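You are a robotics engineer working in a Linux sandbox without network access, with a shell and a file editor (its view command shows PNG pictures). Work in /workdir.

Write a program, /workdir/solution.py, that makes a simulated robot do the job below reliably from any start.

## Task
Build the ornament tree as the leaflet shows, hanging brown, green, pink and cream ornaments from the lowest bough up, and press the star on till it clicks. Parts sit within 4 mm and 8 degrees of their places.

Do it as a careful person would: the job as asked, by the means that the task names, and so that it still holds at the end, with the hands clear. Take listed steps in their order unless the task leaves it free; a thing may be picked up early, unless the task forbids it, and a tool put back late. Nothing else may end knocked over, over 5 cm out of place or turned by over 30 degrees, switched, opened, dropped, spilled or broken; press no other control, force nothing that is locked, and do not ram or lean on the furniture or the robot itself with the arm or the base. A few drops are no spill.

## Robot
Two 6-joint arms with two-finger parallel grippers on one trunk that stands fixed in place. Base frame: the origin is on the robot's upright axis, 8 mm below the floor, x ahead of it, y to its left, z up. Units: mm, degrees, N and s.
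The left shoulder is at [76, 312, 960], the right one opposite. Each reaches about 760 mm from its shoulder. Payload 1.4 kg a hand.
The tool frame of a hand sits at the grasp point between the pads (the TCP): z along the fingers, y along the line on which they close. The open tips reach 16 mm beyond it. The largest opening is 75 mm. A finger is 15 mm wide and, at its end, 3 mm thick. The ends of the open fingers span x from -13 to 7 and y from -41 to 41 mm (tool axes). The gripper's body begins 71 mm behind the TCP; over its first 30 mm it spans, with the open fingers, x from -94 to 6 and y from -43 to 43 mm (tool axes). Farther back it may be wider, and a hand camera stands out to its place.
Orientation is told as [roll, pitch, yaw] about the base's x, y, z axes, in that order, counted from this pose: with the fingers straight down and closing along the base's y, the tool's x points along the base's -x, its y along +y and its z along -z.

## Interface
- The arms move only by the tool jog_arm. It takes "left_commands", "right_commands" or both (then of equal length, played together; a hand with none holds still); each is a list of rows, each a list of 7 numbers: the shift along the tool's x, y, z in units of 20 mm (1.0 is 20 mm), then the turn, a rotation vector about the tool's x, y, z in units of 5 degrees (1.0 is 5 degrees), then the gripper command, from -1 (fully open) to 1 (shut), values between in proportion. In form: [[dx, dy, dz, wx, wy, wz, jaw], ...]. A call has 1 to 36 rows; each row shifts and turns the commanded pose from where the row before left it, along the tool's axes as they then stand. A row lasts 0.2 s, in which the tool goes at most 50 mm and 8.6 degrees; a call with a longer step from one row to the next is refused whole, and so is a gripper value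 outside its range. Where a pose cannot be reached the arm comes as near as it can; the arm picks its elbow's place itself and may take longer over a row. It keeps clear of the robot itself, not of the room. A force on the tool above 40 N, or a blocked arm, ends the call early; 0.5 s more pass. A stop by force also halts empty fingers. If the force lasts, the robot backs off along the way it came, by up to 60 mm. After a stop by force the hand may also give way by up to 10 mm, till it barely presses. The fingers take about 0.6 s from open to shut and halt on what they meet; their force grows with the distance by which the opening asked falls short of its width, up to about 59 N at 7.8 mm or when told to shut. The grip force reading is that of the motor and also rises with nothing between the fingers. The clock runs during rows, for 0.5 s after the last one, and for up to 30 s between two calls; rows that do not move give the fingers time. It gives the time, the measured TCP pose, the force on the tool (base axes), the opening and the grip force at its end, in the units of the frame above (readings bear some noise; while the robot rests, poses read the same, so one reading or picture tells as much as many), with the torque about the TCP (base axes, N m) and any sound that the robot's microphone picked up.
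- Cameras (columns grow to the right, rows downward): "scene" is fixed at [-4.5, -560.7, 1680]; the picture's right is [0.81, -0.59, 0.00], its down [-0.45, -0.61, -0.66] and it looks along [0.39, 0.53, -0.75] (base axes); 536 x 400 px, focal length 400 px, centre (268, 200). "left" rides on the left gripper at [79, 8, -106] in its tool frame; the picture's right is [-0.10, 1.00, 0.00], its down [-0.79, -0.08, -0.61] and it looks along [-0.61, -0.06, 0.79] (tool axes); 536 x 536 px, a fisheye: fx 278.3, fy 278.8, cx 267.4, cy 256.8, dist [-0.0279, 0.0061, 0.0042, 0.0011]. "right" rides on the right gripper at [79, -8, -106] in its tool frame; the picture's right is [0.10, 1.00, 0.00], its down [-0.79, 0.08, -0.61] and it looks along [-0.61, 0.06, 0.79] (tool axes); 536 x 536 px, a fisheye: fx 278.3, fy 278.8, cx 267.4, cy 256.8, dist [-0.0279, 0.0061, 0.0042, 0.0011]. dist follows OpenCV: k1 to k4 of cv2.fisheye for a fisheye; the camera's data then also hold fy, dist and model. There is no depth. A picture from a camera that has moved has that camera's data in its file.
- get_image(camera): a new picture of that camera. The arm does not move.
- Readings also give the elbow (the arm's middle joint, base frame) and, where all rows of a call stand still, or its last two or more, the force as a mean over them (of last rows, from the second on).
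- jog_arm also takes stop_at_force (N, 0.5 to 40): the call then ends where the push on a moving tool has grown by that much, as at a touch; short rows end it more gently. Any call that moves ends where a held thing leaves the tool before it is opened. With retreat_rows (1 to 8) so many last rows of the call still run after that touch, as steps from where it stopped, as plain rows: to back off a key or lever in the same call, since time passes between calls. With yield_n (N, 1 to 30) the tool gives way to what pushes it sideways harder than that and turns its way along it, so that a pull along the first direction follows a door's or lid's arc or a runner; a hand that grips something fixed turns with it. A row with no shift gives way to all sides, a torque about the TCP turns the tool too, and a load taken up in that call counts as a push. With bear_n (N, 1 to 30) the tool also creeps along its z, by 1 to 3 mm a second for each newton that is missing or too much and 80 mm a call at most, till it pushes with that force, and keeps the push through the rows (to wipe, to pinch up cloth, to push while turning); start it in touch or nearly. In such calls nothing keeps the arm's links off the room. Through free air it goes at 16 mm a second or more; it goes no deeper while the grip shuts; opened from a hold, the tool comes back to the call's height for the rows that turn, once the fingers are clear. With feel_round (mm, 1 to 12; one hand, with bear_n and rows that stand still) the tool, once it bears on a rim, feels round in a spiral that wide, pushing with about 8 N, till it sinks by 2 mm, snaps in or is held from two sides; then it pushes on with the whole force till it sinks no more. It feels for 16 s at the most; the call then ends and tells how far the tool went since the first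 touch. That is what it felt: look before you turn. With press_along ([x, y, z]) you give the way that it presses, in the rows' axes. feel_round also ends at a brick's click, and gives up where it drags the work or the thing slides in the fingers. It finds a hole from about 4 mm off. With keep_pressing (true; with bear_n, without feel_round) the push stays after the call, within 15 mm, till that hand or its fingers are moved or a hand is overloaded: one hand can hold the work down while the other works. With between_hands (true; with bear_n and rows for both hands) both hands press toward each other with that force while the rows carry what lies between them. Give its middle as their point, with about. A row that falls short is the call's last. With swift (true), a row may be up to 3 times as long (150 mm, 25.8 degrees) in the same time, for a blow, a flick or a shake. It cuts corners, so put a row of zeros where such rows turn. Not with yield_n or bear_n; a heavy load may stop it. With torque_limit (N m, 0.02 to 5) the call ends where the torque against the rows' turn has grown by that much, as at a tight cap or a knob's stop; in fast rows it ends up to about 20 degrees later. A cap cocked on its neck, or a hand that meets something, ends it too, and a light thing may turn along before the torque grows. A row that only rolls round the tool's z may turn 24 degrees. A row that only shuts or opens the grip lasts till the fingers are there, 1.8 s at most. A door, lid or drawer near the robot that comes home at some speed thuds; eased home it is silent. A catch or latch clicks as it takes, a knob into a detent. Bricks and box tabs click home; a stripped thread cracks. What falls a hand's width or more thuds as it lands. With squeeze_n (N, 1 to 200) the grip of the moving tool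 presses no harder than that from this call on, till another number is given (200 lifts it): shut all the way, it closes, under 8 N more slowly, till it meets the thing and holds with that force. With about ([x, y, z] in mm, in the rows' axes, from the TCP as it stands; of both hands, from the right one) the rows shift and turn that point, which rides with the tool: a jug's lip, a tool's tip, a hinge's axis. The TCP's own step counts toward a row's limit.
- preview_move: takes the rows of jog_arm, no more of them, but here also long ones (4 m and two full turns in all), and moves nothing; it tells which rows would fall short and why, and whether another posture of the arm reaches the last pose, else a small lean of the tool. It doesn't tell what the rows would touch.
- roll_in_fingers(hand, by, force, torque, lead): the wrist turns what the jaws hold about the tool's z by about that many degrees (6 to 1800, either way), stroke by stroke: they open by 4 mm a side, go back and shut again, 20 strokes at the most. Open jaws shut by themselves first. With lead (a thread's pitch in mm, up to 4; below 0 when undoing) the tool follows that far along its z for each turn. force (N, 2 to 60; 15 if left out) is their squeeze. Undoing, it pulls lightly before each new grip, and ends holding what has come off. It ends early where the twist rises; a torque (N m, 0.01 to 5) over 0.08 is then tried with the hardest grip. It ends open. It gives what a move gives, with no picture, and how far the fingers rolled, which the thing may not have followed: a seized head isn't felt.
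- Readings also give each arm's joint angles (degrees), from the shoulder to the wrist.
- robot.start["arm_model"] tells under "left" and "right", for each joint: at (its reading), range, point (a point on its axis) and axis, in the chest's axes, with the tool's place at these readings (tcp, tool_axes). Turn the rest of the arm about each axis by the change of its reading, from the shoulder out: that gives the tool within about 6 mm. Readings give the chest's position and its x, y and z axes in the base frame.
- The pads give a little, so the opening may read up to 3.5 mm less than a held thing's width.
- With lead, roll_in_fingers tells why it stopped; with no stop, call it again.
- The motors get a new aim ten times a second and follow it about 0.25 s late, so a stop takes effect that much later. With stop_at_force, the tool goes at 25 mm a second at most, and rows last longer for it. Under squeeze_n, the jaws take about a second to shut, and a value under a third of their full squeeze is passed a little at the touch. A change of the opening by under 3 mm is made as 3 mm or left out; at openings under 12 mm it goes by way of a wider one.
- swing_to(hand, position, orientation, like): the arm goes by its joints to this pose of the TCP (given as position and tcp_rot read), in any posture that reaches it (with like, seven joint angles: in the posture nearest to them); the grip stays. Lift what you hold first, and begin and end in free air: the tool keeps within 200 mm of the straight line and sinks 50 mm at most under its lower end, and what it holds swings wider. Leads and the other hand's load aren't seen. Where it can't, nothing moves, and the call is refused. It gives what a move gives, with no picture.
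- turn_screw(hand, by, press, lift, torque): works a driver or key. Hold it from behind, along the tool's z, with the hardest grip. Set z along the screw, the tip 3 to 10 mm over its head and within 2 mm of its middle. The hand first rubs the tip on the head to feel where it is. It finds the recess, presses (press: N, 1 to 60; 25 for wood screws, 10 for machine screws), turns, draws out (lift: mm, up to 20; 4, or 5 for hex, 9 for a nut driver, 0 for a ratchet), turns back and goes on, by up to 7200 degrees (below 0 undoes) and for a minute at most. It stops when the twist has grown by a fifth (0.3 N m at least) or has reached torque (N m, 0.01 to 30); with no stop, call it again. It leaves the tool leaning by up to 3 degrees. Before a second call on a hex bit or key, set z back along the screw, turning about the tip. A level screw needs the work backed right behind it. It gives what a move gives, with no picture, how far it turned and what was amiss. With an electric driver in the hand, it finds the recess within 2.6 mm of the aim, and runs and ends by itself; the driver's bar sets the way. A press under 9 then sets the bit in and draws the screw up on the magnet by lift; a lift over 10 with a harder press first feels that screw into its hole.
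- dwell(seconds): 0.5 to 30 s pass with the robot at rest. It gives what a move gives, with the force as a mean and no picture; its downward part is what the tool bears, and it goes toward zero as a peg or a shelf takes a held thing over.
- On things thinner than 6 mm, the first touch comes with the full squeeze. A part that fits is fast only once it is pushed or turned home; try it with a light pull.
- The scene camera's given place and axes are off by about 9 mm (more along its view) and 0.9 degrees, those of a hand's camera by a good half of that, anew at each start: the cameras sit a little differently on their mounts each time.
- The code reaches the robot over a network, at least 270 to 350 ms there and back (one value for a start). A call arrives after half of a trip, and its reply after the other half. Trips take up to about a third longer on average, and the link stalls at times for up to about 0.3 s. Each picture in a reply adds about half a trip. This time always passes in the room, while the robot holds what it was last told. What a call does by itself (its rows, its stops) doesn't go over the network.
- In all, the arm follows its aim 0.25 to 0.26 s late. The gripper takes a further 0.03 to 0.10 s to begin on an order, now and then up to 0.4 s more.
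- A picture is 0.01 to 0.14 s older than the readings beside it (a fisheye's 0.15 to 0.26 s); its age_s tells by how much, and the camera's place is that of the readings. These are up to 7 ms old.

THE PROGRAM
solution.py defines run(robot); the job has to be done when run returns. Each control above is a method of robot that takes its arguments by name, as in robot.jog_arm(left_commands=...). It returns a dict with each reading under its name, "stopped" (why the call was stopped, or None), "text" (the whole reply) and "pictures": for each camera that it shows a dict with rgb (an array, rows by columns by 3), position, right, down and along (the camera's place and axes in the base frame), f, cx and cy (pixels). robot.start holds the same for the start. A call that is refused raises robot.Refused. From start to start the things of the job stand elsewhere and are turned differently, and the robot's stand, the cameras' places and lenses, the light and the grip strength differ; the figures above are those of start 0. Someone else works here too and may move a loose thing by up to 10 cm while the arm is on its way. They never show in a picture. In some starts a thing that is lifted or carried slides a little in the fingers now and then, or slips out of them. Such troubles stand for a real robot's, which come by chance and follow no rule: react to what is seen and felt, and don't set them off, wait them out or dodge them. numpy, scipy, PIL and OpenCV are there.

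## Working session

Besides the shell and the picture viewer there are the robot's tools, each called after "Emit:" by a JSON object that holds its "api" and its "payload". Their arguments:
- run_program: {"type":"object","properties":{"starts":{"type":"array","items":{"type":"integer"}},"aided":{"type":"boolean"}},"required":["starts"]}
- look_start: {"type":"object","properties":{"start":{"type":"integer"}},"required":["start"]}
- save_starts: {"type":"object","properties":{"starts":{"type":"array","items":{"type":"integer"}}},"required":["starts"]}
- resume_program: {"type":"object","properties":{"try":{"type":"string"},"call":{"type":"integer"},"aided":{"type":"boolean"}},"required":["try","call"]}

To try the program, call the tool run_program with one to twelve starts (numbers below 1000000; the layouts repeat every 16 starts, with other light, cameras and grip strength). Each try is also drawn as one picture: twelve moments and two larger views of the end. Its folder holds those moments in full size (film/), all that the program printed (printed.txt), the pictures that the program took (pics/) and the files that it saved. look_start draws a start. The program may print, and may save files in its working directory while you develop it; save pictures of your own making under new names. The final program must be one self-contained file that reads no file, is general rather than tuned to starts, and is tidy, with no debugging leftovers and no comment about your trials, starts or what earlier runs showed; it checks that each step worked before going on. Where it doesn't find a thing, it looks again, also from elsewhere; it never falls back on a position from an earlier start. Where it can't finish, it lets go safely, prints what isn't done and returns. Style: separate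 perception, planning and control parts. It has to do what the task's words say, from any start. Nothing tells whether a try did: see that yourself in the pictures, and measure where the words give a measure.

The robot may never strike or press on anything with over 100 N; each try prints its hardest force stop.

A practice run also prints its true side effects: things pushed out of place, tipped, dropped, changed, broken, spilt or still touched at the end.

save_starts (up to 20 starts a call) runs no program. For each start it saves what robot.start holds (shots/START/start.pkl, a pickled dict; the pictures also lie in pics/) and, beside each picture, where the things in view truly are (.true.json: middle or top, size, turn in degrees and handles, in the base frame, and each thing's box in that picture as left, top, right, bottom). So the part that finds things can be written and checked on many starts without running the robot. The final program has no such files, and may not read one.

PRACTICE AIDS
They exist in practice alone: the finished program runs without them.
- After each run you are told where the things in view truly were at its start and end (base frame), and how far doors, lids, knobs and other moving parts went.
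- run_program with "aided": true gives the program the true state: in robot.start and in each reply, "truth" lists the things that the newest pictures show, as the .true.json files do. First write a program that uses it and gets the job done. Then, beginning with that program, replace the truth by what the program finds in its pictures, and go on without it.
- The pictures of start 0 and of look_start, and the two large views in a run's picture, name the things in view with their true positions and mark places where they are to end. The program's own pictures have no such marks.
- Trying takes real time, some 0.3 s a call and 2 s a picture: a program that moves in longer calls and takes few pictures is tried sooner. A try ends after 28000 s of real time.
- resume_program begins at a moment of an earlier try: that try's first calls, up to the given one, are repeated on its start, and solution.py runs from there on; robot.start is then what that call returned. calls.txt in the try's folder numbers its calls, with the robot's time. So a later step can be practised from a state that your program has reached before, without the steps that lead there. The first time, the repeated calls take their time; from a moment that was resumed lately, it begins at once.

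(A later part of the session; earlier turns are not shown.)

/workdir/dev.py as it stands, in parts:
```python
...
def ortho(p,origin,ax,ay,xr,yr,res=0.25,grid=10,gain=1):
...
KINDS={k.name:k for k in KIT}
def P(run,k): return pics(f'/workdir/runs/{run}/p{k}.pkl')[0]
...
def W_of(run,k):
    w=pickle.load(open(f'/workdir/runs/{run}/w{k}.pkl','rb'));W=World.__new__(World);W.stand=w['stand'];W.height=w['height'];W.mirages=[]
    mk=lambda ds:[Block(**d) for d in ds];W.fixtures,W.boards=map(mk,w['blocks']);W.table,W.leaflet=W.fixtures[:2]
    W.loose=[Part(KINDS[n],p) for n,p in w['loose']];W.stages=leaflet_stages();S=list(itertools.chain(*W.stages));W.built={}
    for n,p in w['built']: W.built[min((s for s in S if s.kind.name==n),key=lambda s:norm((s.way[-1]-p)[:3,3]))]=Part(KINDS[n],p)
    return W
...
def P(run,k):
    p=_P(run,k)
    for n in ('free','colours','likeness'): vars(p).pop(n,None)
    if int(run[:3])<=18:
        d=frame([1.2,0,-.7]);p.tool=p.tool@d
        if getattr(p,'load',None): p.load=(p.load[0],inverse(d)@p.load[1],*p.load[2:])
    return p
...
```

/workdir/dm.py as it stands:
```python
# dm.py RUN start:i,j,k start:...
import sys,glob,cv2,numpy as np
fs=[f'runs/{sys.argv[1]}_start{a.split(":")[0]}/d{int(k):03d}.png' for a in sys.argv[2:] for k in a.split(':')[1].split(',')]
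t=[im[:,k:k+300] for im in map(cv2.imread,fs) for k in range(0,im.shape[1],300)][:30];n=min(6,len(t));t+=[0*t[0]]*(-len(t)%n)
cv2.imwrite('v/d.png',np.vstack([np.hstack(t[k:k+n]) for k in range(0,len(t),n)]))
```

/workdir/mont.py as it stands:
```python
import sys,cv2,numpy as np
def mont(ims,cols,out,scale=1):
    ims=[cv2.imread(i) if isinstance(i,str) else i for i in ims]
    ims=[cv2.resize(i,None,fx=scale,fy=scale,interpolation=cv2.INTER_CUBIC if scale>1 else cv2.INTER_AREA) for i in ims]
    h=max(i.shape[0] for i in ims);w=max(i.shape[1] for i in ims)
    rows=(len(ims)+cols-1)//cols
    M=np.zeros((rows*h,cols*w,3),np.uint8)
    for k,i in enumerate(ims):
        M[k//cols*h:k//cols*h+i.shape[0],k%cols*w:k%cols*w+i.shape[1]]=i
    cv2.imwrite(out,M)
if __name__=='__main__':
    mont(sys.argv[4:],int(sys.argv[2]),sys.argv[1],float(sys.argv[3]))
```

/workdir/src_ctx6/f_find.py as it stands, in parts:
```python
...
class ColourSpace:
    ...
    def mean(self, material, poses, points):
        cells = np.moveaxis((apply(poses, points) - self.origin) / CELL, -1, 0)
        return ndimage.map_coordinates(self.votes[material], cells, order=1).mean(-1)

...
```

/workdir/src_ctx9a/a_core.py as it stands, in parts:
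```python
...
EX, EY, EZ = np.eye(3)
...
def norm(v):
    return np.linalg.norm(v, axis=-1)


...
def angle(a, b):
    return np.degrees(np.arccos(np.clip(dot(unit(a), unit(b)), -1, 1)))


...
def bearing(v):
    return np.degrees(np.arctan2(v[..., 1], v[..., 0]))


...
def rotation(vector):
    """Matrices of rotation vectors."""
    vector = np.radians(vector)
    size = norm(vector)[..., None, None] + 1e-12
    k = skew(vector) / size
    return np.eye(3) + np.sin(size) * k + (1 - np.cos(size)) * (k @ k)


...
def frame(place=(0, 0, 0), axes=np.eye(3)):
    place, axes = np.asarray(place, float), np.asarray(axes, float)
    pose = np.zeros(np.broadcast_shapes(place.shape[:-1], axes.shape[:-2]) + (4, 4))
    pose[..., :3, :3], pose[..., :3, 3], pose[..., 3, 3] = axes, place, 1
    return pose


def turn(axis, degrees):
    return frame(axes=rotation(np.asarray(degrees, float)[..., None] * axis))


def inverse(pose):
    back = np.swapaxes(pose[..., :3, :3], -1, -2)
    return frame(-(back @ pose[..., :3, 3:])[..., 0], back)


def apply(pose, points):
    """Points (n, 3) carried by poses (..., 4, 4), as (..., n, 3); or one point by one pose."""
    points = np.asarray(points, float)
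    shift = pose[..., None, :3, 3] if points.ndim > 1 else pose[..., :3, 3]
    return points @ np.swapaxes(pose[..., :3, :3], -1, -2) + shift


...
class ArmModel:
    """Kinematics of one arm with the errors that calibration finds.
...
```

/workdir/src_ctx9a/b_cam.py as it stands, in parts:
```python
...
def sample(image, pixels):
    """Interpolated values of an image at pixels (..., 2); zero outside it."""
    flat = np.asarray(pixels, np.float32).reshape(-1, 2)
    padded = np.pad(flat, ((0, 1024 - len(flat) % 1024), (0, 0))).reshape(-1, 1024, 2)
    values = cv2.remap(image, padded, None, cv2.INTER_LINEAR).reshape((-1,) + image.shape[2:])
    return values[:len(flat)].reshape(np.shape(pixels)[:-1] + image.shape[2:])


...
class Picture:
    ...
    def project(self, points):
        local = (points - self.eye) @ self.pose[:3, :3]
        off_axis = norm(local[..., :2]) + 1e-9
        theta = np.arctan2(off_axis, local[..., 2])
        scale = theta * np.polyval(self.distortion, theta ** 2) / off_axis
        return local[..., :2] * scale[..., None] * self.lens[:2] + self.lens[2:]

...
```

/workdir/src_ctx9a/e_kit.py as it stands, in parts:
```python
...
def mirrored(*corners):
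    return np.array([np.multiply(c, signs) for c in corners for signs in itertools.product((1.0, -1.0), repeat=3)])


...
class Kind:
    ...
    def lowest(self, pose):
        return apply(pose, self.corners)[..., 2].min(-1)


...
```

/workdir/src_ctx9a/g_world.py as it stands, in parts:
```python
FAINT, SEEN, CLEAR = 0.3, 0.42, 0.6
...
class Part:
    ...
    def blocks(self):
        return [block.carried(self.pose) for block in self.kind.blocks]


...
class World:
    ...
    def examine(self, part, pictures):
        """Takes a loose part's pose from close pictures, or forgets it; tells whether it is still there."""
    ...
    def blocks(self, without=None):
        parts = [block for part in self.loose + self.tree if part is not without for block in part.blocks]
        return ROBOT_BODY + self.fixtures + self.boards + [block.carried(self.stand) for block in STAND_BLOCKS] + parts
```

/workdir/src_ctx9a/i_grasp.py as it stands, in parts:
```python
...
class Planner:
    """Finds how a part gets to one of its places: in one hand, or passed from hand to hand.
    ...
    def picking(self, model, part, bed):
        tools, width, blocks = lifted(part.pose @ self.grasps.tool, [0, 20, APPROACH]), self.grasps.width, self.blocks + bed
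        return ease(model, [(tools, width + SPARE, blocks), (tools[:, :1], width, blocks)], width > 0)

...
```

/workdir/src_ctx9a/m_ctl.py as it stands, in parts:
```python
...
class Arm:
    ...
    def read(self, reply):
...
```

View /workdir/v/d.png

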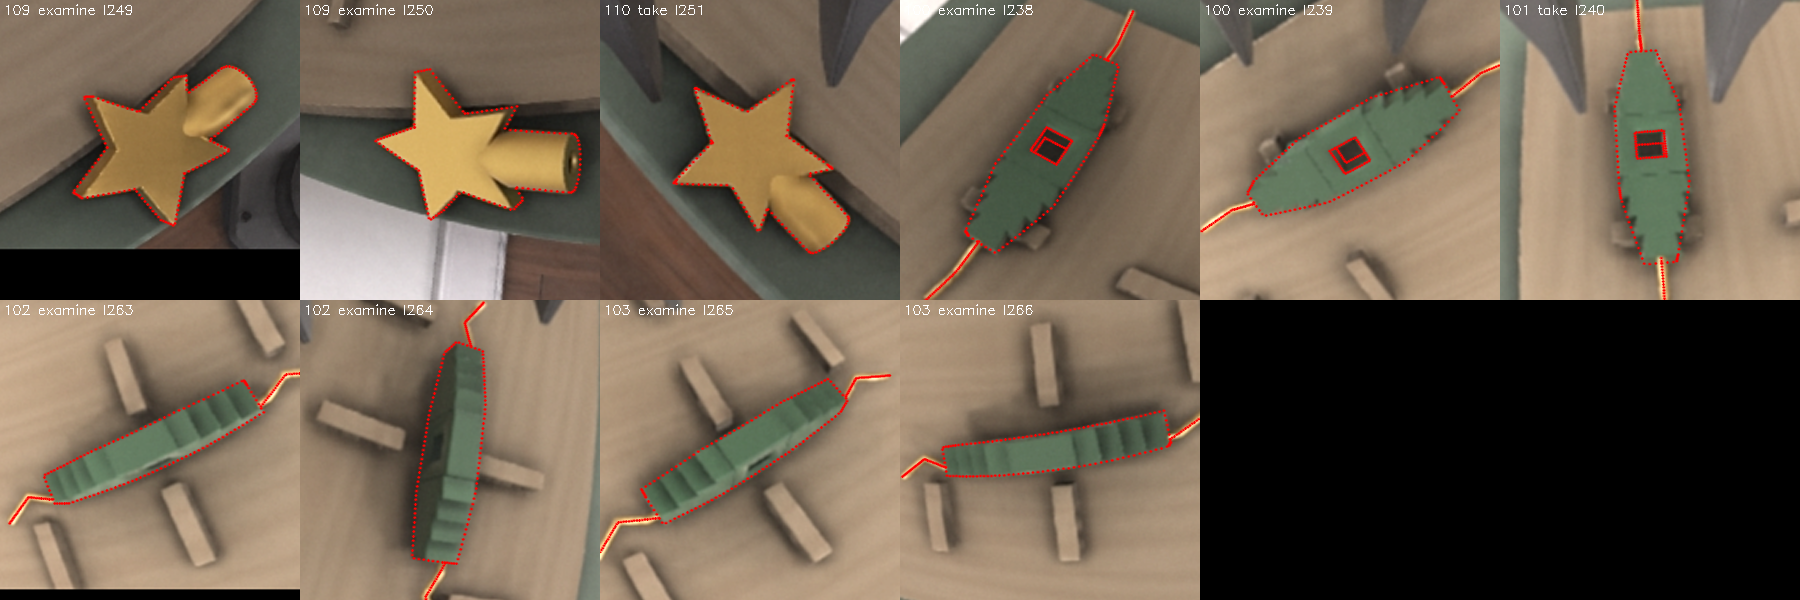

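```bash
cd /workdir && cat ent.py; python3 ent.py 023 | cut -c1-260; for s in 24 26 60 34; do grep -B3 -h "no longer where" runs/023_start$s/log.txt | grep -E "shot|rivals"| cut -c1-120 | sed "s/^/$s /"; done;  for s in 24 25 30; do grep -B3 -h "not to be seen in the f" runs/023_start$s/log.txt | grep -E "shot|rivals"| cut -c1-120 | sed "s/^/$s /"; done
```

```text
import sys,re,glob
for d in sorted(glob.glob(f'runs/{sys.argv[1]}_start*')):
    L=open(d+'/log.txt').read().splitlines();name=''
    for i,l in enumerate(L):
        if l.startswith('====='): name=re.sub(r' \d.*','',l[6:])
        if l.startswith('ROUTE'): hand=l.split()[1][0];hov=[]
        if l.startswith('HOVER'): hov.append(l[6:])
        if l.startswith('shot'): shot=l.split()[1]
        if l.startswith('   inhand'): inh=l[10:].split('disc')[0]
        if l.startswith('ENTRY'):
            bad=any('did not go' in x for x in L[i:i+4])
            if bad or len(sys.argv)>2: print(d[-2:],'BAD' if bad else 'ok',name,hand,'#'+shot,len(hov),re.sub(r'\s+',' ','H'+hov[-1]+' E'+l[6:]+' I'+inh).replace('[ ','['))
29 BAD longest bough r #14 2 H[-0.1 0.7 1.1 -0.3 0.3 0.2] E[-0.2 0.5 -3.3 0.6 -1.1 -0.1] I[0.5 -0.1 -0.6 -0.2 -0.1 0.6] 
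30 BAD star l #123 2 H[-0.9 -1.1 0.1 -0.2 0. -0.8] E[1.8 -1.2 -0.3 -0.1 -1.8 -0. ] I[-0.1 0.1 0. 0.4 -0.1 0.6] 
34 BAD longest bough r #18 4 H[0.5 -0.6 0.8 0.2 -0.1 -0. ] E[1.1 -0.5 0.4 2.7 -1.1 -1.4] I[1.5 0. -0.6 0.1 -0.3 -0. ] 
34 BAD longest bough r #21 6 H[0.1 -0.4 0.5 -0. 0.2 -0.4] E[1.2 -0.6 0. 1.8 -0.7 -1.2] I[1.6 0. -0.1 0.2 -0.5 -0. ] 
34 BAD longest bough r #24 8 H[0.4 0.6 0.7 -0.2 0.2 -0.2] E[0.3 -2. -1. 1.5 3.4 -1.1] I[0.6 -0.6 0.4 3.9 -0.2 -0.1] 
34 BAD short bough r #92 2 H[0.9 -0.6 1.1 0.1 -0.1 -0.2] E[1.3 0.6 -1.9 1.3 -1.3 -0.4] I[0.3 0.1 -0.1 -0.4 -0.3 -0.5] 
34 BAD star r #145 3 H[-0.2 -0.4 -2.2 0.3 -0.7 1. ] E[-2.6 2.2 -0.5 1. -1.1 0.2] I[0.2 -0.1 0.3 0.2 0.2 0.1] 
60 BAD bead l #104 3 H[0.7 2.1 -0.3 0.5 1.1 -1.2] E[-0.6 -0.6 -0.4 0.7 0.2 0.8] I[0.1 0. -0.2 -1. 2.2 -0.5] 
60 BAD star r #138 3 H[-1.1 1. 0.7 -0.3 -0.1 0.2] E[-0.6 2.9 0.4 1.1 -1.6 0.8] I[0.2 -0.1 0.1 0.1 0. 0.2] 
24 shot 43 take 0.02 wood0.02
24    rivals [0.02] [ 0.7  1.8  0.5  0.   0.  -0. ]
26 shot 111 take 0.06 cream0.06 wood0.00 wire0.07
26    rivals [0.05] [ 0.9 -3.5  1.1  0.4 -0.2 -0.4]
26 shot 118 take 0.13 cream0.18 wood0.00 wire0.09
26    rivals [0.1] [ 2.5  2.3  3.1 -0.5  0.3 -0.5]
60 shot 70 take 0.10 wood0.11
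60    rivals [0.11] [-5.1 -0.5 -2.5 -0.   0.1  0. ]
34 shot 47 take 0.00 wood0.00
34    rivals [0.] [ 2.9 -1.7 -0.2 -0.  -0.   0. ]
24 shot 36 LOST 
25 shot 26 LOST 
30 shot 26 LOST 
30 shot 30 LOST 
```

```bash
cd /workdir && python3 dm.py 023 24:43,36 26:111,118 60:70 34:47 25:26 30:26,30 34:17,18,21,24
```

```text
(no output)
```

View /workdir/v/d.png

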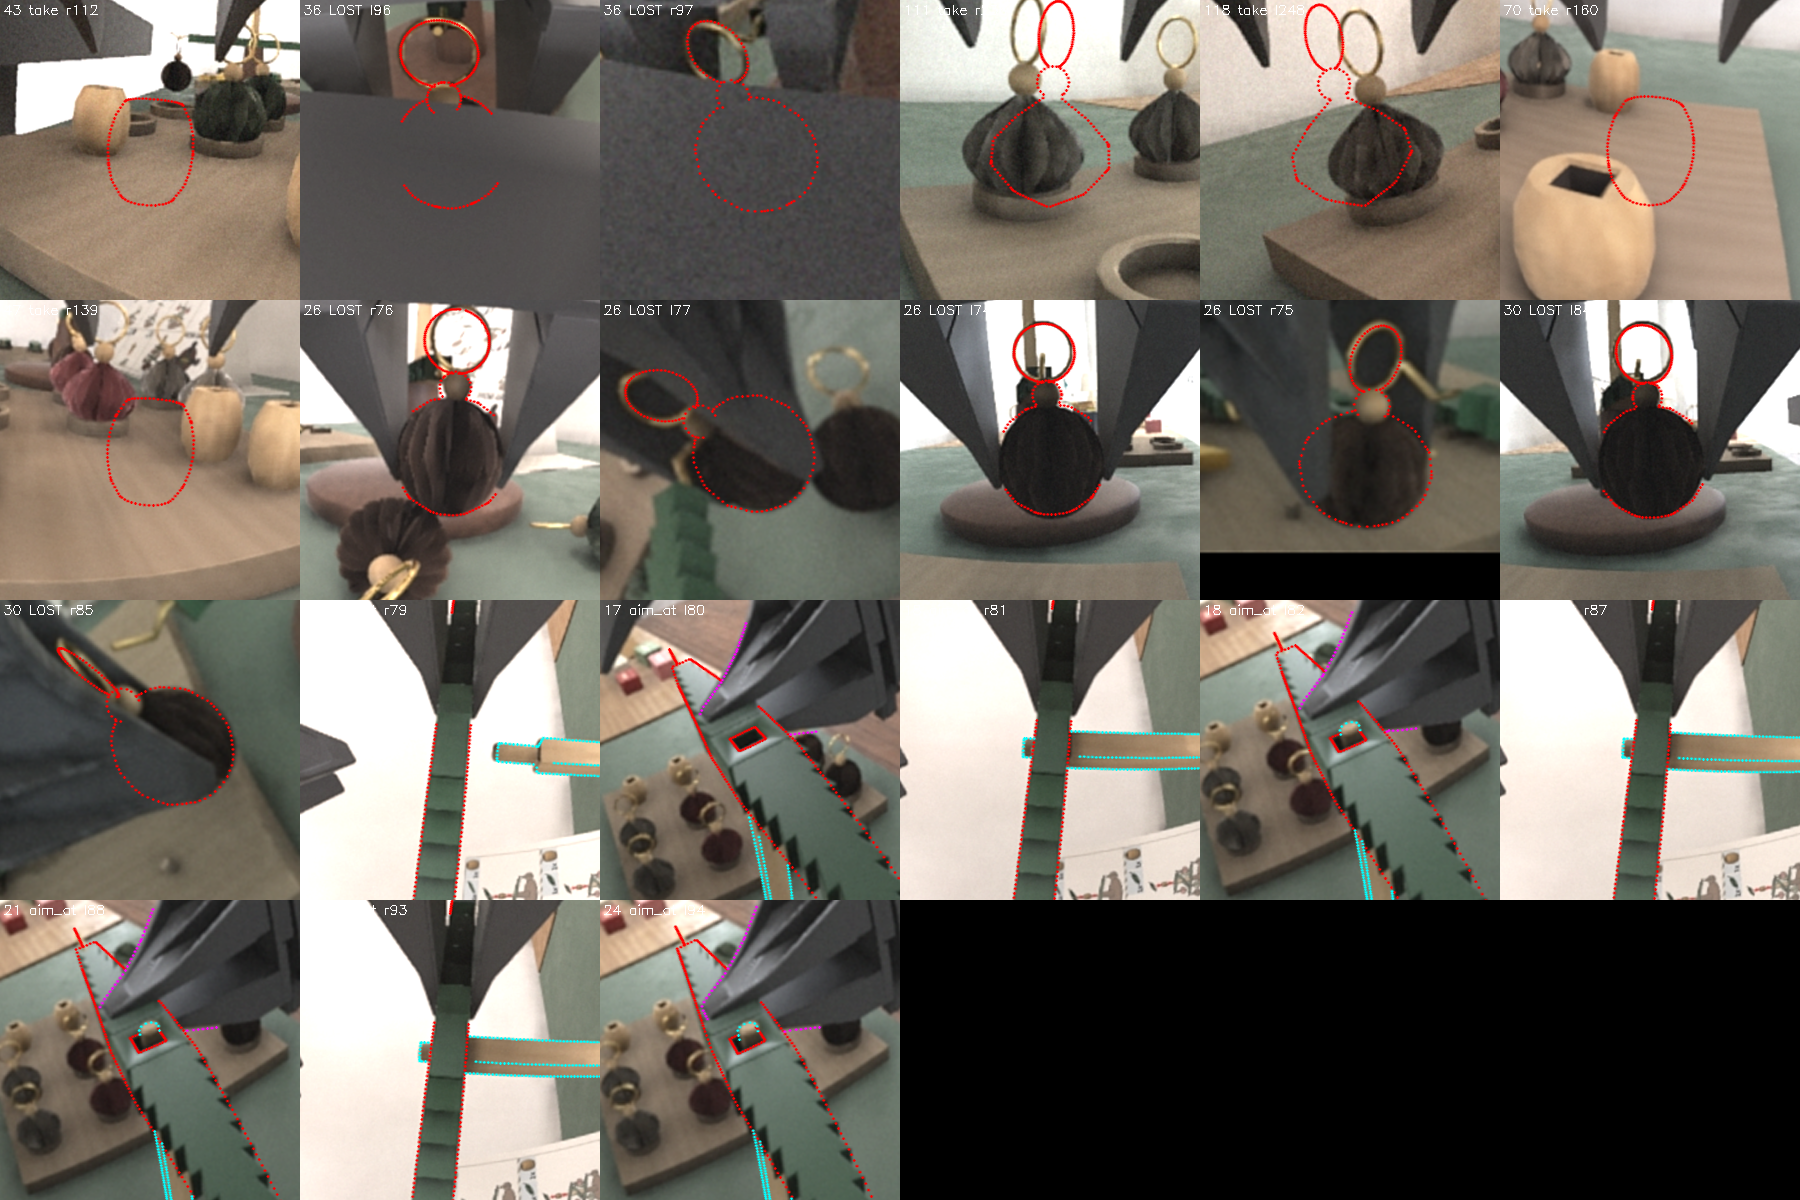

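```bash
cd /workdir
sed -n 195,345p runs/023_start34/log.txt | grep -E "^(shot .* (square|confirm)|HOVER|ENTRY|Trying|CONFIRM|ROUTE|SEAT)|r n(33|5|6) |rivals \[.*\] \[" | cut -c1-150; python3 - <<'E'
exec(open('dev.py').read())
for k in (1,2,3,6):
    W=W_of('023_start34',k);print(k,W.stand[:3,3],round(bearing(W.stand[:3,0]),1),[round(bearing(p.pose[:3,0]),1) for p in W.built.values() if p.kind.family=='bough'])
rng=np.random.default_rng(3)
for k in range(9): print(k,(rotation(rng.uniform(0,360)*EZ)@EX).round(1),rng.choice([-1.5,1.5]))
E
for d in runs/022_start*; do echo $d; grep "^EXP bough" $d/log.txt | sed 's/\[/[ /' | awk '{printf "%s:%s ", $3, ($7<-4.8?"ok":($7>20?"??":"BAD")); if($3=="t4b")print ""}'; done
```

```text
HOVER [ 0.1 -0.8  5.2  0.9  1.6 -1.2]
HOVER [-1.3  1.9 -0.8 -0.2  0.3 -0.8]
HOVER [-2.1  0.9 -5.3 -0.8  0.5  0. ]
HOVER [ 0.5 -0.6  0.8  0.2 -0.1 -0. ]
  557 r n6  [452.6 258.7 983.8] lead [-0.1 -0.6 -3.2 -0.   0.1  0.2] F [-0. -2.  2.] w 11.1 
  564 r n33  [455.5 257.7 978.9] lead [ -1.7   2.2 -15.1  -3.5   1.3   1.2] F [-1.  0.  1.] w 11.1 
ENTRY [ 1.1 -0.5  0.4  2.7 -1.1 -1.4]
Trying again: the longest bough did not go onto the post.
   rivals [0.86 0.86 0.23 0.25 0.19] [ 0.8 -2.3  0.2  0.  -0.   0.5]
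   rivals [0.86] [ 0.1 -0.1  0.3 -0.   0.   0. ]
HOVER [ 1.5 -1.9  2.7 -0.2  0.2 -0.6]
HOVER [ 0.1 -0.4  0.5 -0.   0.2 -0.4]
  582 r n6  [454.3 258.3 992.5] lead [ 1.  -0.6 -9.7 -1.9  0.8 -0.1] F [ 1.  2. -0.] w 11.1 
  589 r n33  [456.4 257.6 979. ] lead [ -0.1   1.3 -12.5  -2.6   1.    0.8] F [-3. -4.  3.] w 11.1 
ENTRY [ 1.2 -0.6  0.   1.8 -0.7 -1.2]
Trying again: the longest bough did not go onto the post.
   rivals [0.83 0.82 0.22 0.31 0.2 ] [ 1.  -2.5  0.2  0.1 -0.3  0.3]
   rivals [0.83] [ 0.  -0.1  0.3 -0.   0.   0. ]
HOVER [ 0.2 -1.6 -0.3 -0.3  0.  -0.1]
HOVER [ 0.4  0.6  0.7 -0.2  0.2 -0.2]
  613 r n33  [456.2 257.2 979.1] lead [ -0.    0.4 -12.2  -2.5   0.9   0.9] F [-1.  0.  2.] w 11.1 
ENTRY [ 0.3 -2.  -1.   1.5  3.4 -1.1]
Trying again: the longest bough did not go onto the post.
Trying again: the longest bough keeps catching.
  620 r n5  [ 455.7  257.4 1009.6] lead [ 0.6 -0.4  0.6  0.1 -0.1  0. ] F [ 1.  2. -0.] w 11.1 
   rivals [0.85 0.85 0.84 0.85 0.18] [-0.6 -2.5  0.1  0.7  2.6  0.8]
   rivals [0.85] [-0.  -0.1 -0.   0.   0.1  0. ]
shot 26 square_up 0.83 wood0.85 walnut0.78
   rivals [0.82 0.82 0.63 0.82] [-3.1  3.7  1.3 -0.4 -0.4 -1.3]
ROUTE right 0.0
  674 r n33  [ 449.7  260.3 1007.4] lead [ 1.4 -0.8 -0.4  0.3  0.  -0.2] F [ 3.  7. -2.] w 11.1 
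   rivals [0.82 0.82 0.81 0.15 0.82] [-0.8  0.4 -0.3 -0.2  2.1  0.2]
   rivals [0.82] [-0.   0.  -0.2  0.  -0.   0. ]
HOVER [ 2.  -3.   2.5  0.7 -2.3  0.8]
HOVER [ 2.9 -2.3 -3.7 -0.2 -0.1  0.8]
HOVER [ 0.5  0.5  5.4  0.5 -0.4  0.2]
HOVER [-1.5  0.9 -0.5 -0.1  0.4 -0.2]
  696 r n6  [453.7 254.7 984. ] lead [-0.2 -1.3 -2.5  0.   0.3 -0.4] F [-1. -4.  2.] w 11.1 
  704 r n33  [454.  257.2 970.9] lead [ 0.8 -2.5 -6.2 -0.8  0.5 -0.6] F [-2. -4.  1.] w 11.1 
ENTRY [ 0.1  0.4 -9.3 -0.1  0.  -0.1]
SEAT [ 0.2 -1.3  4.6  0.1 -0.1 -0.3]
  717 r n6  [410.  253.2 826.6] lead [-0.8  0.1 -0.2  0.1  0.4 -0.2] F [ 0.  4. -2.] w 23.1 
shot 32 confirm 0.75 fir0.71 wire0.94 | 0.83 wood0.88 walnut0.83
   rivals [0.8  0.8  0.8  0.69 0.1 ] [ 0.4  0.2 -1.4  0.   1.7  1.2]
CONFIRM [ 0.2 -0.4 -1.4  1.7 -0.1  1.2]
   rivals [0.69 0.69 0.42 0.39 0.68 0.68 0.43 0.69] [ 0.1 -1.6  5.4 -1.2  0.4  8.9]
1 [457.   283.67 976.08] 91.4 []
2 [460.7  289.2  977.06] 91.1 [np.float64(1.2)]
3 [459.01 286.48 975.46] 91.3 [np.float64(1.1)]
6 [458.96 292.2  976.63] 90.8 [np.float64(0.9), np.float64(90.5)]
0 [0.9 0.5 0. ] -1.5
1 [ 0.3 -0.9  0. ] -1.5
2 [-0.9 -0.5  0. ] -1.5
3 [-0.9  0.4  0. ] -1.5
4 [-1.   0.1  0. ] -1.5
5 [-0.1 -1.   0. ] -1.5
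6 [0.8 0.7 0. ] -1.5
7 [-1.  -0.1  0. ] -1.5
8 [-0.9  0.4  0. ] 1.5
runs/022_start18
old:ok t4:BAD t7:BAD t4b:ok 
old:ok t4:ok t7:ok t4b:BAD 
old:BAD t4:ok t7:ok t4b:BAD 
old:ok t4:?? t7:ok t4b:BAD 
old:BAD t4:BAD t7:ok t4b:BAD 
old:ok t4:ok t7:ok t4b:BAD 
old:ok t4:?? t7:ok t4b:ok 
old:ok t4:?? t7:ok t4b:BAD 
old:ok t4:ok t7:ok t4b:BAD 
runs/022_start22
old:ok t4:ok t7:ok t4b:ok 
old:ok t4:ok t7:ok t4b:ok 
old:ok t4:ok t7:ok t4b:ok 
old:ok t4:ok t7:ok t4b:ok 
old:ok t4:ok t7:ok t4b:ok 
old:ok t4:ok t7:ok t4b:ok 
old:ok t4:ok t7:ok t4b:ok 
old:ok t4:ok t7:ok t4b:ok 
old:ok t4:ok t7:ok t4b:BAD 
runs/022_start23
old:ok t4:?? t7:BAD t4b:ok 
old:ok t4:ok t7:?? t4b:BAD 
old:ok t4:ok t7:ok t4b:ok 
old:ok t4:ok t7:ok t4b:ok 
old:ok t4:ok t7:ok t4b:BAD 
old:ok t4:ok t7:ok t4b:ok 
old:BAD t4:ok t7:BAD t4b:ok 
old:ok t4:ok t7:ok t4b:ok 
old:BAD t4:ok t7:ok t4b:ok 
```

```bash
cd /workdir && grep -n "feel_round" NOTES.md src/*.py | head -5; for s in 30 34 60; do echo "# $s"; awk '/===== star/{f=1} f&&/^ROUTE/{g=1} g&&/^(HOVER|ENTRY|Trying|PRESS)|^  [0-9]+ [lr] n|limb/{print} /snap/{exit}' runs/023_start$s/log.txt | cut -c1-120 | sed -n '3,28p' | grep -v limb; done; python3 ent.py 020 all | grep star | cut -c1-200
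```

```text
# 30
  2276 r n22  [ 417.1  146.4 1095.7] lead [2.4 2.1 0.4 0.4 0.1 0.3] F [-3. -4. -2.] w 28.4 
HOVER [ 0.5 -3.3 -2.5  3.  -6.   7.9]
  2282 l n4  [ 353.6  189.  1022.6] lead [-1.4 -0.   2.1 -0.4 -0.6  0.5] F [-1.  2. -1.] w 17.4 
HOVER [-0.9 -1.1  0.1 -0.2  0.  -0.8]
  2287 l n3  [ 352.8  187.6 1016.1] lead [-1.5  0.3  0.7 -0.3 -0.2  0.3] F [ 1. -1.  1.] w 17.4 
  2288 l n1  [ 352.7  188.  1014.8] lead [-1.5  0.1  1.  -0.3 -0.   0. ] F [ 1.  2. -1.] w 17.4 
  2289 l n2  [ 353.   187.9 1013.4] lead [-1.8  0.1  1.4 -0.6 -0.2  0.2] F [-0.  1.  1.] w 17.4 
  2294 l n23  [ 356.2  187.3 1008.7] lead [-6.   0.3 -9.9  0.5  2.5 -1. ] F [-3. -2.  8.] w 17.4 
ENTRY [ 1.8 -1.2 -0.3 -0.1 -1.8 -0. ]
Trying again: the star did not go onto the post.
  2300 l n6  [ 352.5  187.2 1022.8] lead [-1.4  0.8  0.9 -0.3 -0.1  0.3] F [-0.  3. -2.] w 17.4 
HOVER [ 0.4  0.4 -0.4 -0.6 -0.4  1. ]
  2305 l n2  [ 353.3  187.9 1022.2] lead [-1.8  0.4  1.1 -0.2 -0.5  0.5] F [-0.  2. -1.] w 17.4 
HOVER [-0.1  0.3  0.2  0.1 -0.4  0.6]
  2309 l n2  [ 353.2  187.7 1014. ] lead [-1.8  1.   1.6 -0.3 -0.5  0.5] F [-1.  3. -1.] w 17.4 
  2310 l n2  [ 353.   188.6 1013.9] lead [-1.6  0.6  1.2 -0.3 -0.6  0.3] F [-0. -1.  1.] w 17.4 
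  2316 l n23  [ 352.8  189.  1000.3] lead [-2.4 -0.1 -1.1 -0.4  0.1  0.1] F [ 1. -0.  2.] w 17.4 
ENTRY [  0.3   1.5 -10.4   0.1  -0.1   0.8]
  2320 l n3  [352.9 188.9 995.3] lead [-3.8  0.4 -3.6  0.   1.1 -0.4] F [0. 2. 2.] w 17.4 
PRESS 3 [ 0.  -0.1  0.6 -0.  -0.3  0.1]
# 34
  2636 l n11  [ 413.6  327.2 1085.3] lead [ 1.2  0.3 -0.9  0.4 -0.2  0.3] F [-0. -1.  1.] w 30.9 
HOVER [-4.3 -0.5  0.4  0.7  0.7 -0.8]
  2642 r n2  [ 460.7  281.4 1045.7] lead [-3.7 -0.   4.6  0.5 -0.3  0. ] F [ 4.  3. -1.] w 9.0 
HOVER [-0.1 -1.5  5.   0.1 -0.2 -1.1]
  2646 r n2  [ 460.5  279.8 1052.7] lead [ 0.   0.  -2.  -0.   0.   0.2] F [4. 4. 0.] w 9.0 
HOVER [-0.2 -0.4 -2.2  0.3 -0.7  1. ]
  2651 r n3  [ 459.8  279.2 1045.4] lead [ 0.5  0.3 -4.9 -0.2  0.3  0.4] F [2. 1. 0.] w 9.0 
  2652 r n1  [ 460.2  279.5 1041.5] lead [ 0.5  0.1 -3.1 -0.2  0.3  0.6] F [-2. -2.  1.] w 9.0 
  2653 r n2  [ 459.3  279.9 1042.7] lead [ 1.5 -0.2 -4.3 -0.3  0.4  0.4] F [ 1. -0.  1.] w 9.0 
  2659 r n23  [ 458.9  279.9 1036.1] lead [  2.    0.2 -16.   -2.2   2.2   0.4] F [3. 3. 3.] w 9.0 
ENTRY [-2.6  2.2 -0.5  1.  -1.1  0.2]
Trying again: the star did not go onto the post.
  2664 r n5  [ 459.7  279.3 1050.4] lead [ 1.1  0.4 -2.9 -0.3  0.2 -0.1] F [-3. -2. -2.] w 9.0 
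HOVER [ 3.6 -1.9 -0.2 -0.1 -0.1 -1.2]
  2669 r n2  [ 462.1  278.4 1050.3] lead [ 2.3 -0.7 -3.  -0.3 -0.  -0.1] F [ 8.  7. -0.] w 9.0 
HOVER [ 0.4 -0.8  0.4  0.1 -0.3 -0. ]
  2673 r n2  [ 463.   277.3 1043.9] lead [ 1.7 -0.4 -4.3 -0.4 -0.   0.1] F [0. 1. 1.] w 9.0 
  2674 r n1  [ 462.8  277.7 1042.8] lead [ 1.5 -0.5 -4.1 -0.3 -0.1  0.2] F [4. 5. 1.] w 9.0 
  2676 r n2  [ 463.2  277.3 1042. ] lead [ 0.7 -0.2 -4.5 -0.3  0.1  0.4] F [-2. -1. -0.] w 9.0 
  2681 r n23  [ 462.6  277.5 1028.2] lead [ 1.1 -0.2 -9.1 -1.1  0.8  0.4] F [0. 1. 1.] w 9.0 
# 60
  2382 l n14  [ 546.6  195.  1057.4] lead [-0.6  1.4 -2.4 -0.3  0.1  0.2] F [-3.  2. -2.] w 30.4 
HOVER [ 6.7  4.9  0.8  0.8  0.5 -1.3]
  2387 r n3  [ 570.3  128.7 1057.7] lead [ 1.8 -1.6 -0.1  0.1  0.3 -0. ] F [-2. -2. -0.] w 9.1 
HOVER [-2.3  1.8 -0.4  0.3 -0.1  0.4]
  2392 r n2  [ 569.1  129.5 1056.5] lead [ 0.8 -0.6  0.7 -0.   0.2 -0. ] F [1. 1. 0.] w 9.1 
HOVER [-1.1  1.   0.7 -0.3 -0.1  0.2]
  2397 r n2  [ 566.2  131.6 1049.9] lead [ 2.5 -1.7 -0.  -0.1 -0.1  0. ] F [-0. -1.  2.] w 9.1 
  2398 r n1  [ 567.8  130.2 1048.6] lead [ 2.2 -1.   0.8 -0.  -0.2  0.1] F [-1.  0. -0.] w 9.1 
  2399 r n2  [ 568.6  130.9 1048.6] lead [ 1.5 -1.5  0.4  0.  -0.3  0.1] F [-2. -2. -0.] w 9.1 
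  2404 r n23  [ 568.8  131.3 1044. ] lead [  1.1  -1.8 -14.   -1.7   2.5  -0.4] F [-1. -1.  4.] w 9.1 
ENTRY [-0.6  2.9  0.4  1.1 -1.6  0.8]
Trying again: the star did not go onto the post.
  2410 r n6  [ 569.2  131.2 1055.3] lead [ 0.9 -1.8  2.7  0.2 -0.2 -0.1] F [-2. -1. -2.] w 9.1 
HOVER [-0.  -2.   2.8  0.4 -0.  -0.4]
  2415 r n2  [ 569.4  128.9 1059. ] lead [ 0.7 -1.5  1.7  0.3 -0.3 -0.2] F [ 6.  4. -0.] w 9.1 
HOVER [ 0.9 -1.1 -1.2  0.1 -0.2 -0.1]
  2420 r n3  [ 571.1  127.6 1052. ] lead [-0.  -1.3 -0.4  0.   0.  -0.2] F [ 0. -0. -0.] w 9.1 
  2421 r n1  [ 570.9  127.9 1050.4] lead [-0.3 -1.5 -0.4 -0.1  0.2 -0.2] F [-1. -0.  1.] w 9.1 
  2422 r n2  [ 569.5  128.6 1047.1] lead [ 0.6 -2.2  1.4 -0.2  0.  -0.4] F [1. 1. 1.] w 9.1 
  2428 r n23  [ 569.8  127.4 1036.5] lead [-0.1 -1.2 -6.9 -0.8  1.1 -0. ] F [1. 3. 0.] w 9.1 
16 ok star r #138 2 H[1.9 0.6 -0. -0.1 0.2 -0. ] E[-0.4 1.2 -13.9 -1.3 -0.5 0.7] I[0.4 0.4 -0.4 -0.5 -0.8 -0.7] 
17 ok star r #121 2 H[-0.6 -0.7 -0.2 0.3 -0.1 -0.3] E[-0.1 0.4 -10.7 -0.3 -0.3 0.2] I[0. 0. -0.2 -0.2 -0.4 -0.2] 
19 ok star r #115 3 H[0.5 -0. -0. -0.7 0.5 0.1] E[1.2 -0.3 -11.1 -0.8 1.3 -2.6] I[0.1 -0.7 0.9 2.1 0.7 1.3] 
20 ok star r #113 2 H[0.2 -0.1 3.3 0. -0.1 -0.3] E[0.2 0.3 -11.1 0. 0.7 -1.3] I[0.4 -0.5 0.4 1.1 0.1 0.6] 
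21 ok star r #127 2 H[1. -0.5 0.2 0.2 0.2 -0.7] E[0. -0.8 -11.2 0.1 0.2 -0.8] I[0.2 -0. -0.5 -0.2 -0.5 -0. ] 
22 BAD star r #123 2 H[0.2 -0.2 2.2 0.2 -0.3 -0.9] E[-1. 0.2 -2.7 0.8 -0.4 0.2] I[-0.1 0. -0.3 0. -0.1 -0.1] 
22 ok star r #129 3 H[-0.4 0.1 -0.8 0.1 -0.1 -0.1] E[0.1 0.2 -15.4 -0.1 0.8 -0.5] I[0.8 -0.1 -0.2 -0.6 -0.5 0.2] 
23 ok star r #143 3 H[-0.2 -1.2 -0.3 0. 0.5 -0.4] E[0.6 -0.1 -12.4 -0.1 0.4 -0.2] I[0.2 -0.2 -0.1 0.2 0.1 0.3] 
```

```bash
cd /workdir && sed -n 640,647p runs/023_start26/log.txt | cut -c1-150; echo; sed -n 1150,1162p runs/023_start26/log.txt | cut -c1-150; echo; sed -n 540,566p runs/023_start30/log.txt | grep -v rivals | cut -c1-150; echo; sed -n 720,732p runs/023_start29/log.txt | cut -c1-150; grep -h -B1 -A1 "'squeeze_n': 6" runs/023_*/log.txt | sed -E 's/\[.*\] w/ w/' | cut -c1-80 | paste - - - - | head -20
```

```text
   limb 0.79 [ 0.4 -1.3  0.1  0.4  0.1  0.1]
HOVER [-0.6  3.   1.8 -0.4  0.1  1. ]
  1260 r n2  [ 457.5  213.1 1044.4] lead [-0.4 -1.3 -0.1 -0.1  0.1  0.3] F [-1. -2. -1.] w 29.5 
shot 68 aim_at 0.86 wood0.85 hole0.87 | 0.77 wood0.88 fir0.70 wire0.63 walnut0.84 | 0.74 grey0.76
   inhand [ 0.  -0.  -0.  -1.5 -0.1 -0.6] discord [0.9 3.9 1.8]
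   limb 0.8 [ 0.5 -1.4  0.1  0.4  0.1  0.1]
HOVER [ 2.   4.1  1.6  0.  -0.1 -0.9]
Trying again: a pose is out of reach.

   inhand [ 4.1  0.  -0.6  1.7  2.   0.6] discord [ 1.2 -1.   0.1]
   limb 0.55 [-0.7  0.6  0.  -0.2 -0.2  0.4]
   limb 0.63 [ 0.5 -0.9 -0.5  0.9 -1.6 -0. ]
HOVER [ 1.5  0.   4.8 -2.6 -1.3  1.6]
  2174 l n2  [527.6 246.9 954.5] lead [-0.7 -0.2  2.   0.2 -0.   0.2] F [ 3.  1. -0.] w 40.1 
shot 127 aim_at 0.81 cream0.77 wood0.73 wire0.84 | 0.50 wood0.62 walnut0.57 fir0.37 wire0.63 | 0.42 fir0.35 wire0.61 | 0.31 grey0.33
   inhand [ 0.6  0.1 -0.7  0.1  0.1  0.1] discord [0.3 3.1 0. ]
   limb 0.57 [-0.7  0.6  0.  -0.1 -0.1  0.4]
   limb 0.62 [ 0.2 -0.3 -0.2  0.8 -1.5 -0. ]
HOVER [-0.3  2.   1.9 -0.8  0.3  1. ]
!!2180 l n5  [511.  239.3 953.3] lead [0. 0. 0. 0. 0. 0.] F [ 1. -1.  0.] w 19.4 stopped in row 5 (left hand): the held thing left the tool; the comma
  2182 l n1  [511.  239.5 954.8] lead [ 0.  -0.3 -1.4  0.6  0.3  0.4] F [2. 0. 0.] w 55.4 
  2185 l n12  [479.7 320.1 979.3] lead [ 0.6  0.9  0.3 -0.1 -0.   0.3] F [-2. -2. -1.] w 55.4 

  1099 r n18  [ 484.3 -297.2  811.4] lead [ 0.9  0.8 -1.2  0.1  0.2  0.1] F [ 0.  1. -1.] w 55.0 
shot 58 take 0.55 green0.18 wood0.53 wire0.95
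  1102 r n6  [ 482.5 -299.7  766. ] lead [ 1.8  1.3 -1.4  0.3 -0.   0.3] F [-1. -0.  1.] w 55.0 
  1104 r n1 {'squeeze_n': 4} [ 482.3 -299.4  765.5] lead [ 2.   1.  -0.9  0.2  0.1  0.1] F [-0.  1.  1.] w 37.0 
  1106 r n7  [ 480.3 -299.   807.8] lead [ 2.7  0.3  1.5  0.1  0.1 -0. ] F [-0. -0. -2.] w 36.7 
PASS -4.6 [-1.  4.  3.] [-0.53  0.43 -0.73] [ 0.17 -0.79 -0.58]
  1112 r n22  [386.  -85.1 956.3] lead [ 2.1  0.6  0.8  0.3  0.  -0. ] F [ 2. -0. -1.] w 37.0 
  1114 l n1  [ 222.3  428.7 1102.5] lead [ 0.8  2.6 -0.6 -0.2 -0.1  0. ] F [0. 0. 1.] w 57.9 
  1118 l n19  [450.  -48.4 979.8] lead [ 0.8  0.8  2.1 -0.3 -0.   0. ] F [ 2. -2.  0.] w 57.9 
shot 59 hand_over 0.63 green0.66 wood0.55 wire0.61 | 0.71 grey0.73
   inhand [-0.4  0.5 -1.7 -0.6 -1.4 -3. ] discord [-2.6  1.5 -3.8]
   trip 3 0 top 986.0 
  1126 l n25  [379.6 -37.4 971.6] lead [-0.1  1.3  1.3 -0.2 -0.3 -0.1] F [0. 1. 0.] w 57.9 
shot 60 hand_over 0.64 green0.48 wood0.66 wire0.75 | 0.44 grey0.45
   inhand [ 0.1 -0.4 -0.1 10.5 -0.3  3.4] discord [ 1.9 -3.2  4.2]
  1130 l n8  [386.3 -76.1 955. ] lead [ 1.   1.4  0.6 -0.1  0.1 -0. ] F [-1.  2. -1.] w 57.9 
  1132 l n1 {'squeeze_n': 4} [386.5 -76.5 954.4] lead [ 0.8  1.8  1.2 -0.2 -0.2  0.1] F [-2.  2.  1.] w 45.5 
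  1134 l n1 {'squeeze_n': 6} [386.5 -76.3 954.3] lead [ 0.8  1.6  1.3 -0.2 -0.2  0.2] F [0. 1. 2.] w 45.3 
!!1135 r n1  [386.3 -85.2 956.6] lead [0. 0. 0. 0. 0. 0.] F [ 1. -0. -1.] w 54.8 heard: thud stopped in row 1 (left hand): the held thing left the too
  1138 r n14  [ 355.9 -157.9 1024.4] lead [ 0.3 -0.1  1.4  0.   0.1 -0.1] F [ 1. -0. -0.] w 54.8 
ROUTE left 0.0
  1142 r n13  [ 217.7 -431.  1101.7] lead [-0.3  1.1  0.3 -0.   0.2 -0. ] F [-1.  1. -3.] w 54.8 
   trip 3 0 top 1173.0 load
  1150 l n35  [475.1 256.4 853.5] lead [ 1.1  1.5 -0.7 -0.8 -0.1  0.1] F [ 1. -0.  0.] w 0.0 

shot 78 examine 0.77 pink0.72 wood0.48 wire0.89
   rivals [0.71 0.71 0.43 0.71 0.71 0.71 0.42 0.71] [-2.   0.3  0.3  0.   0.3 -2.8]
PICK -1 -1.6 0 [-2.  2.  3.] [0.71 0.7  0.01] [ 0.56 -0.56 -0.61]
  1424 r n1  [ 474.1 -113.9  874.8] lead [ 1.4  1.   1.9  0.4 -0.3  0. ] F [-1. -0. -0.] w 55.0 
   trip 3 0 top 875.0 
  1428 r n16  [ 489.2 -128.   822.8] lead [ 2.2  1.2  3.2  0.3 -0.6  0.1] F [ 1.  2. -1.] w 55.0 
shot 79 take 0.76 pink0.76 wood0.44 wire0.82
   rivals [0.7] [ 1.3 -1.1  2.1  0.1 -0.3 -0.6]
  1431 r n6  [ 490.8 -128.1  783.5] lead [ 2.6  0.5  0.9  0.2 -0.4 -0.2] F [-0. -0.  3.] w 55.0 
  1432 r n1  [ 490.5 -129.2  780.5] lead [ 3.1  1.2  2.2  0.1 -0.4 -0.2] F [-2. -1.  1.] w 55.0 
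  1434 r n1 {'squeeze_n': 4} [ 491.  -128.8  780.6] lead [ 2.6  0.8  2.1  0.1 -0.4  0. ] F [-2.  0.  0.] w 40.0 
!!1437 r n7  [ 491.5 -129.9  822.9] lead [0. 0. 0. 0. 0. 0.] F [ 1.  1. -2.] w 22.4 stopped in row 7 (right hand): the held thing left the tool; the c
Trying again: the pink drop slipped out of the right hand.
  1139 l n1 {'squeeze_n': 4}  w 42.1 	  1141 l n1 {'squeeze_n': 6}  w 38.2 	  1142 r n1   w 55.4 	--
  2101 r n1 {'squeeze_n': 4}  w 42.3 	  2102 r n1 {'squeeze_n': 6}  w 39.4 	  2104 l n1   w 54.9 	--
  1027 l n1 {'squeeze_n': 4}  w 42.2 	  1028 l n1 {'squeeze_n': 6}  w 41.6 	  1030 r n1   w 55.0 	--
  1132 l n1 {'squeeze_n': 4}  w 45.5 	  1134 l n1 {'squeeze_n': 6}  w 45.3 	!!1135 r n1   w 54.8 heard: thud stopped in row 1 (left hand): the held thing le	--
  2151 l n1 {'squeeze_n': 4}  w 42.2 	  2153 l n1 {'squeeze_n': 6}  w 38.9 	  2154 r n1   w 55.4 	--
  1392 r n1 {'squeeze_n': 4}  w 42.9 	  1394 r n1 {'squeeze_n': 6}  w 42.9 	  1395 l n1   w 54.9 	--
  1458 l n1 {'squeeze_n': 4}  w 42.3 	  1459 l n1 {'squeeze_n': 6}  w 39.0 	  1460 r n1   w 54.9 	--
  2477 l n1 {'squeeze_n': 4}  w 42.3 	  2478 l n1 {'squeeze_n': 6}  w 42.3 	  2480 r n1   w 55.2 	
```

```bash
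cd /workdir && sed -n '/^def find_boards/,/^def [a-z]/p' src/f_find.py; cat > /tmp/a.py <<'E'
exec(open('dev.py').read())
run='023_start24';W=W_of(run,13);K=KINDS['shortest bough'];part=[p for p in W.loose if p.kind is K][0]
ps=[P(run,263),P(run,264)];part.pose=frame([349,579,764])@turn(EZ,90);print(W.examine(part,ps),part.pose,W.height,K.lowest(part.pose)-W.height)
print([ (b.pose[:3,3],b.half) for b in W.boards[:2]],len(W.bed(part)))
M=[ArmModel(h,P(run,k).errors) for h,k in (('left',263),('right',112))];S=W.stages[-3];rng=np.random.default_rng(0)
Pl=Planner(M,{S[0]:W.stand},W.blocks(part),W.table,rng,0)
for bed in (W.bed(part),W.bed(part)[:1],[]): print((Pl.picking(M[0],part,bed)>-99).sum())
E
timeout 600 python3 /tmp/a.py
```

```text
def find_boards(pictures, table, height):
    """The two boards on the table, the left one first."""
    grid = plane_grid((600, 150), (600, 950), height)
    wood = votes(pictures, "board", grid + BOARD * EZ) * (table.distance(grid) < 1)
    boards = []
    for _ in range(2):
        options = []
        for yaw in np.arange(-44.0, 45, 2):
            turning = cv2.getRotationMatrix2D(np.divide(wood.shape[::-1], 2), -yaw, 1)
            turned = cv2.warpAffine(wood, turning, wood.shape[::-1])
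            score = cv2.blur(turned, (91, 95)) - 0.8 * cv2.blur(turned, (101, 105))
            _, best, _, cell = cv2.minMaxLoc(score)
            options.append((best, yaw, grid[0, 0, :2] + CELL * (cv2.invertAffineTransform(turning) @ [*cell, 1])[::-1]))
        _, yaw, centre = max(options, key=lambda option: option[0])
        start = frame([*centre, height + BOARD / 2]) @ turn(EZ, yaw)
        guess = Guess(Shape([Solid("board", mirrored(BOARD_HALF))]), start, (10, 10, 2, 0.3, 0.3, 4))
        fit([guess], showing(pictures, apply(start, circle(140, 8)), 6), 16)
        boards.append(Block(upright(guess.pose), BOARD_HALF))
        wood *= boards[-1].distance(grid) > 20
    return sorted(boards, key=lambda board: -board.pose[1, 3])


def find_leaflet(cloud, table, height):
True [[ -0.02   0.01  -1.   353.41]
 [ -1.    -0.01   0.02 580.44]
 [ -0.01   1.     0.01 764.49]
 [  0.     0.     0.     1.  ]] 731.2654238444169 21.035348916308635
[(array([410.85, 554.32, 738.73]), (141.0, 136.0, 9.0)), (array([ 308.18, -114.98,  738.93]), (141.0, 136.0, 9.0))] 2
0
676
676
```

```bash
cd /workdir && cat > /tmp/a.py <<'E'
exec(open('dev.py').read())
ims=[]
for run,k,rg in (('023_start24',13,range(241,262)),('023_start29',16,range(252,274)),('023_start27',13,range(228,250))):
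    W=W_of(run,k);B=W.boards[0].pose;A=[P(run,i) for i in rg];A=[p for p in A if p.hand=='left']
    p=min(A,key=lambda p:angle(B[:3,3]-p.eye,p.pose[:3,2])+norm(p.eye-B[:3,3])/10-100*(sample(p.free,p.project(apply(B,mirrored((100,60,0),(40,30,0)))))>0).mean())
    ims.append(ortho(p,B[:3,3]+(9+8)*EZ,B[:3,0],B[:3,1],(-150,150),(-150,150),0.5,10,1.2))
    W=W_of(run,1);print([(p.kind.name,apply(inverse(W.boards[0].pose),p.place).round()) for p in W.loose if p.kind.family in('bough','star')])
cv2.imwrite('v/a.png',np.hstack(ims))
E
timeout 600 python3 /tmp/a.py
```

```text
[('star', array([-103., -129.,   21.])), ('longest bough', array([101.,  -4.,  23.])), ('long bough', array([37., -4., 24.])), ('short bough', array([-27.,  -5.,  26.])), ('shortest bough', array([-91.,  51.,  25.]))]
[('star', array([-157.,  -34.,    9.])), ('longest bough', array([100.,  -1.,  24.])), ('long bough', array([36., -1., 24.])), ('short bough', array([-27.,  -1.,  23.])), ('shortest bough', array([-90.,  54.,  25.]))]
[('star', array([ -99., -150.,    8.])), ('longest bough', array([98., -0., 24.])), ('long bough', array([37.,  0., 23.])), ('short bough', array([-28.,   0.,  24.])), ('shortest bough', array([-91.,  55.,  24.]))]
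```

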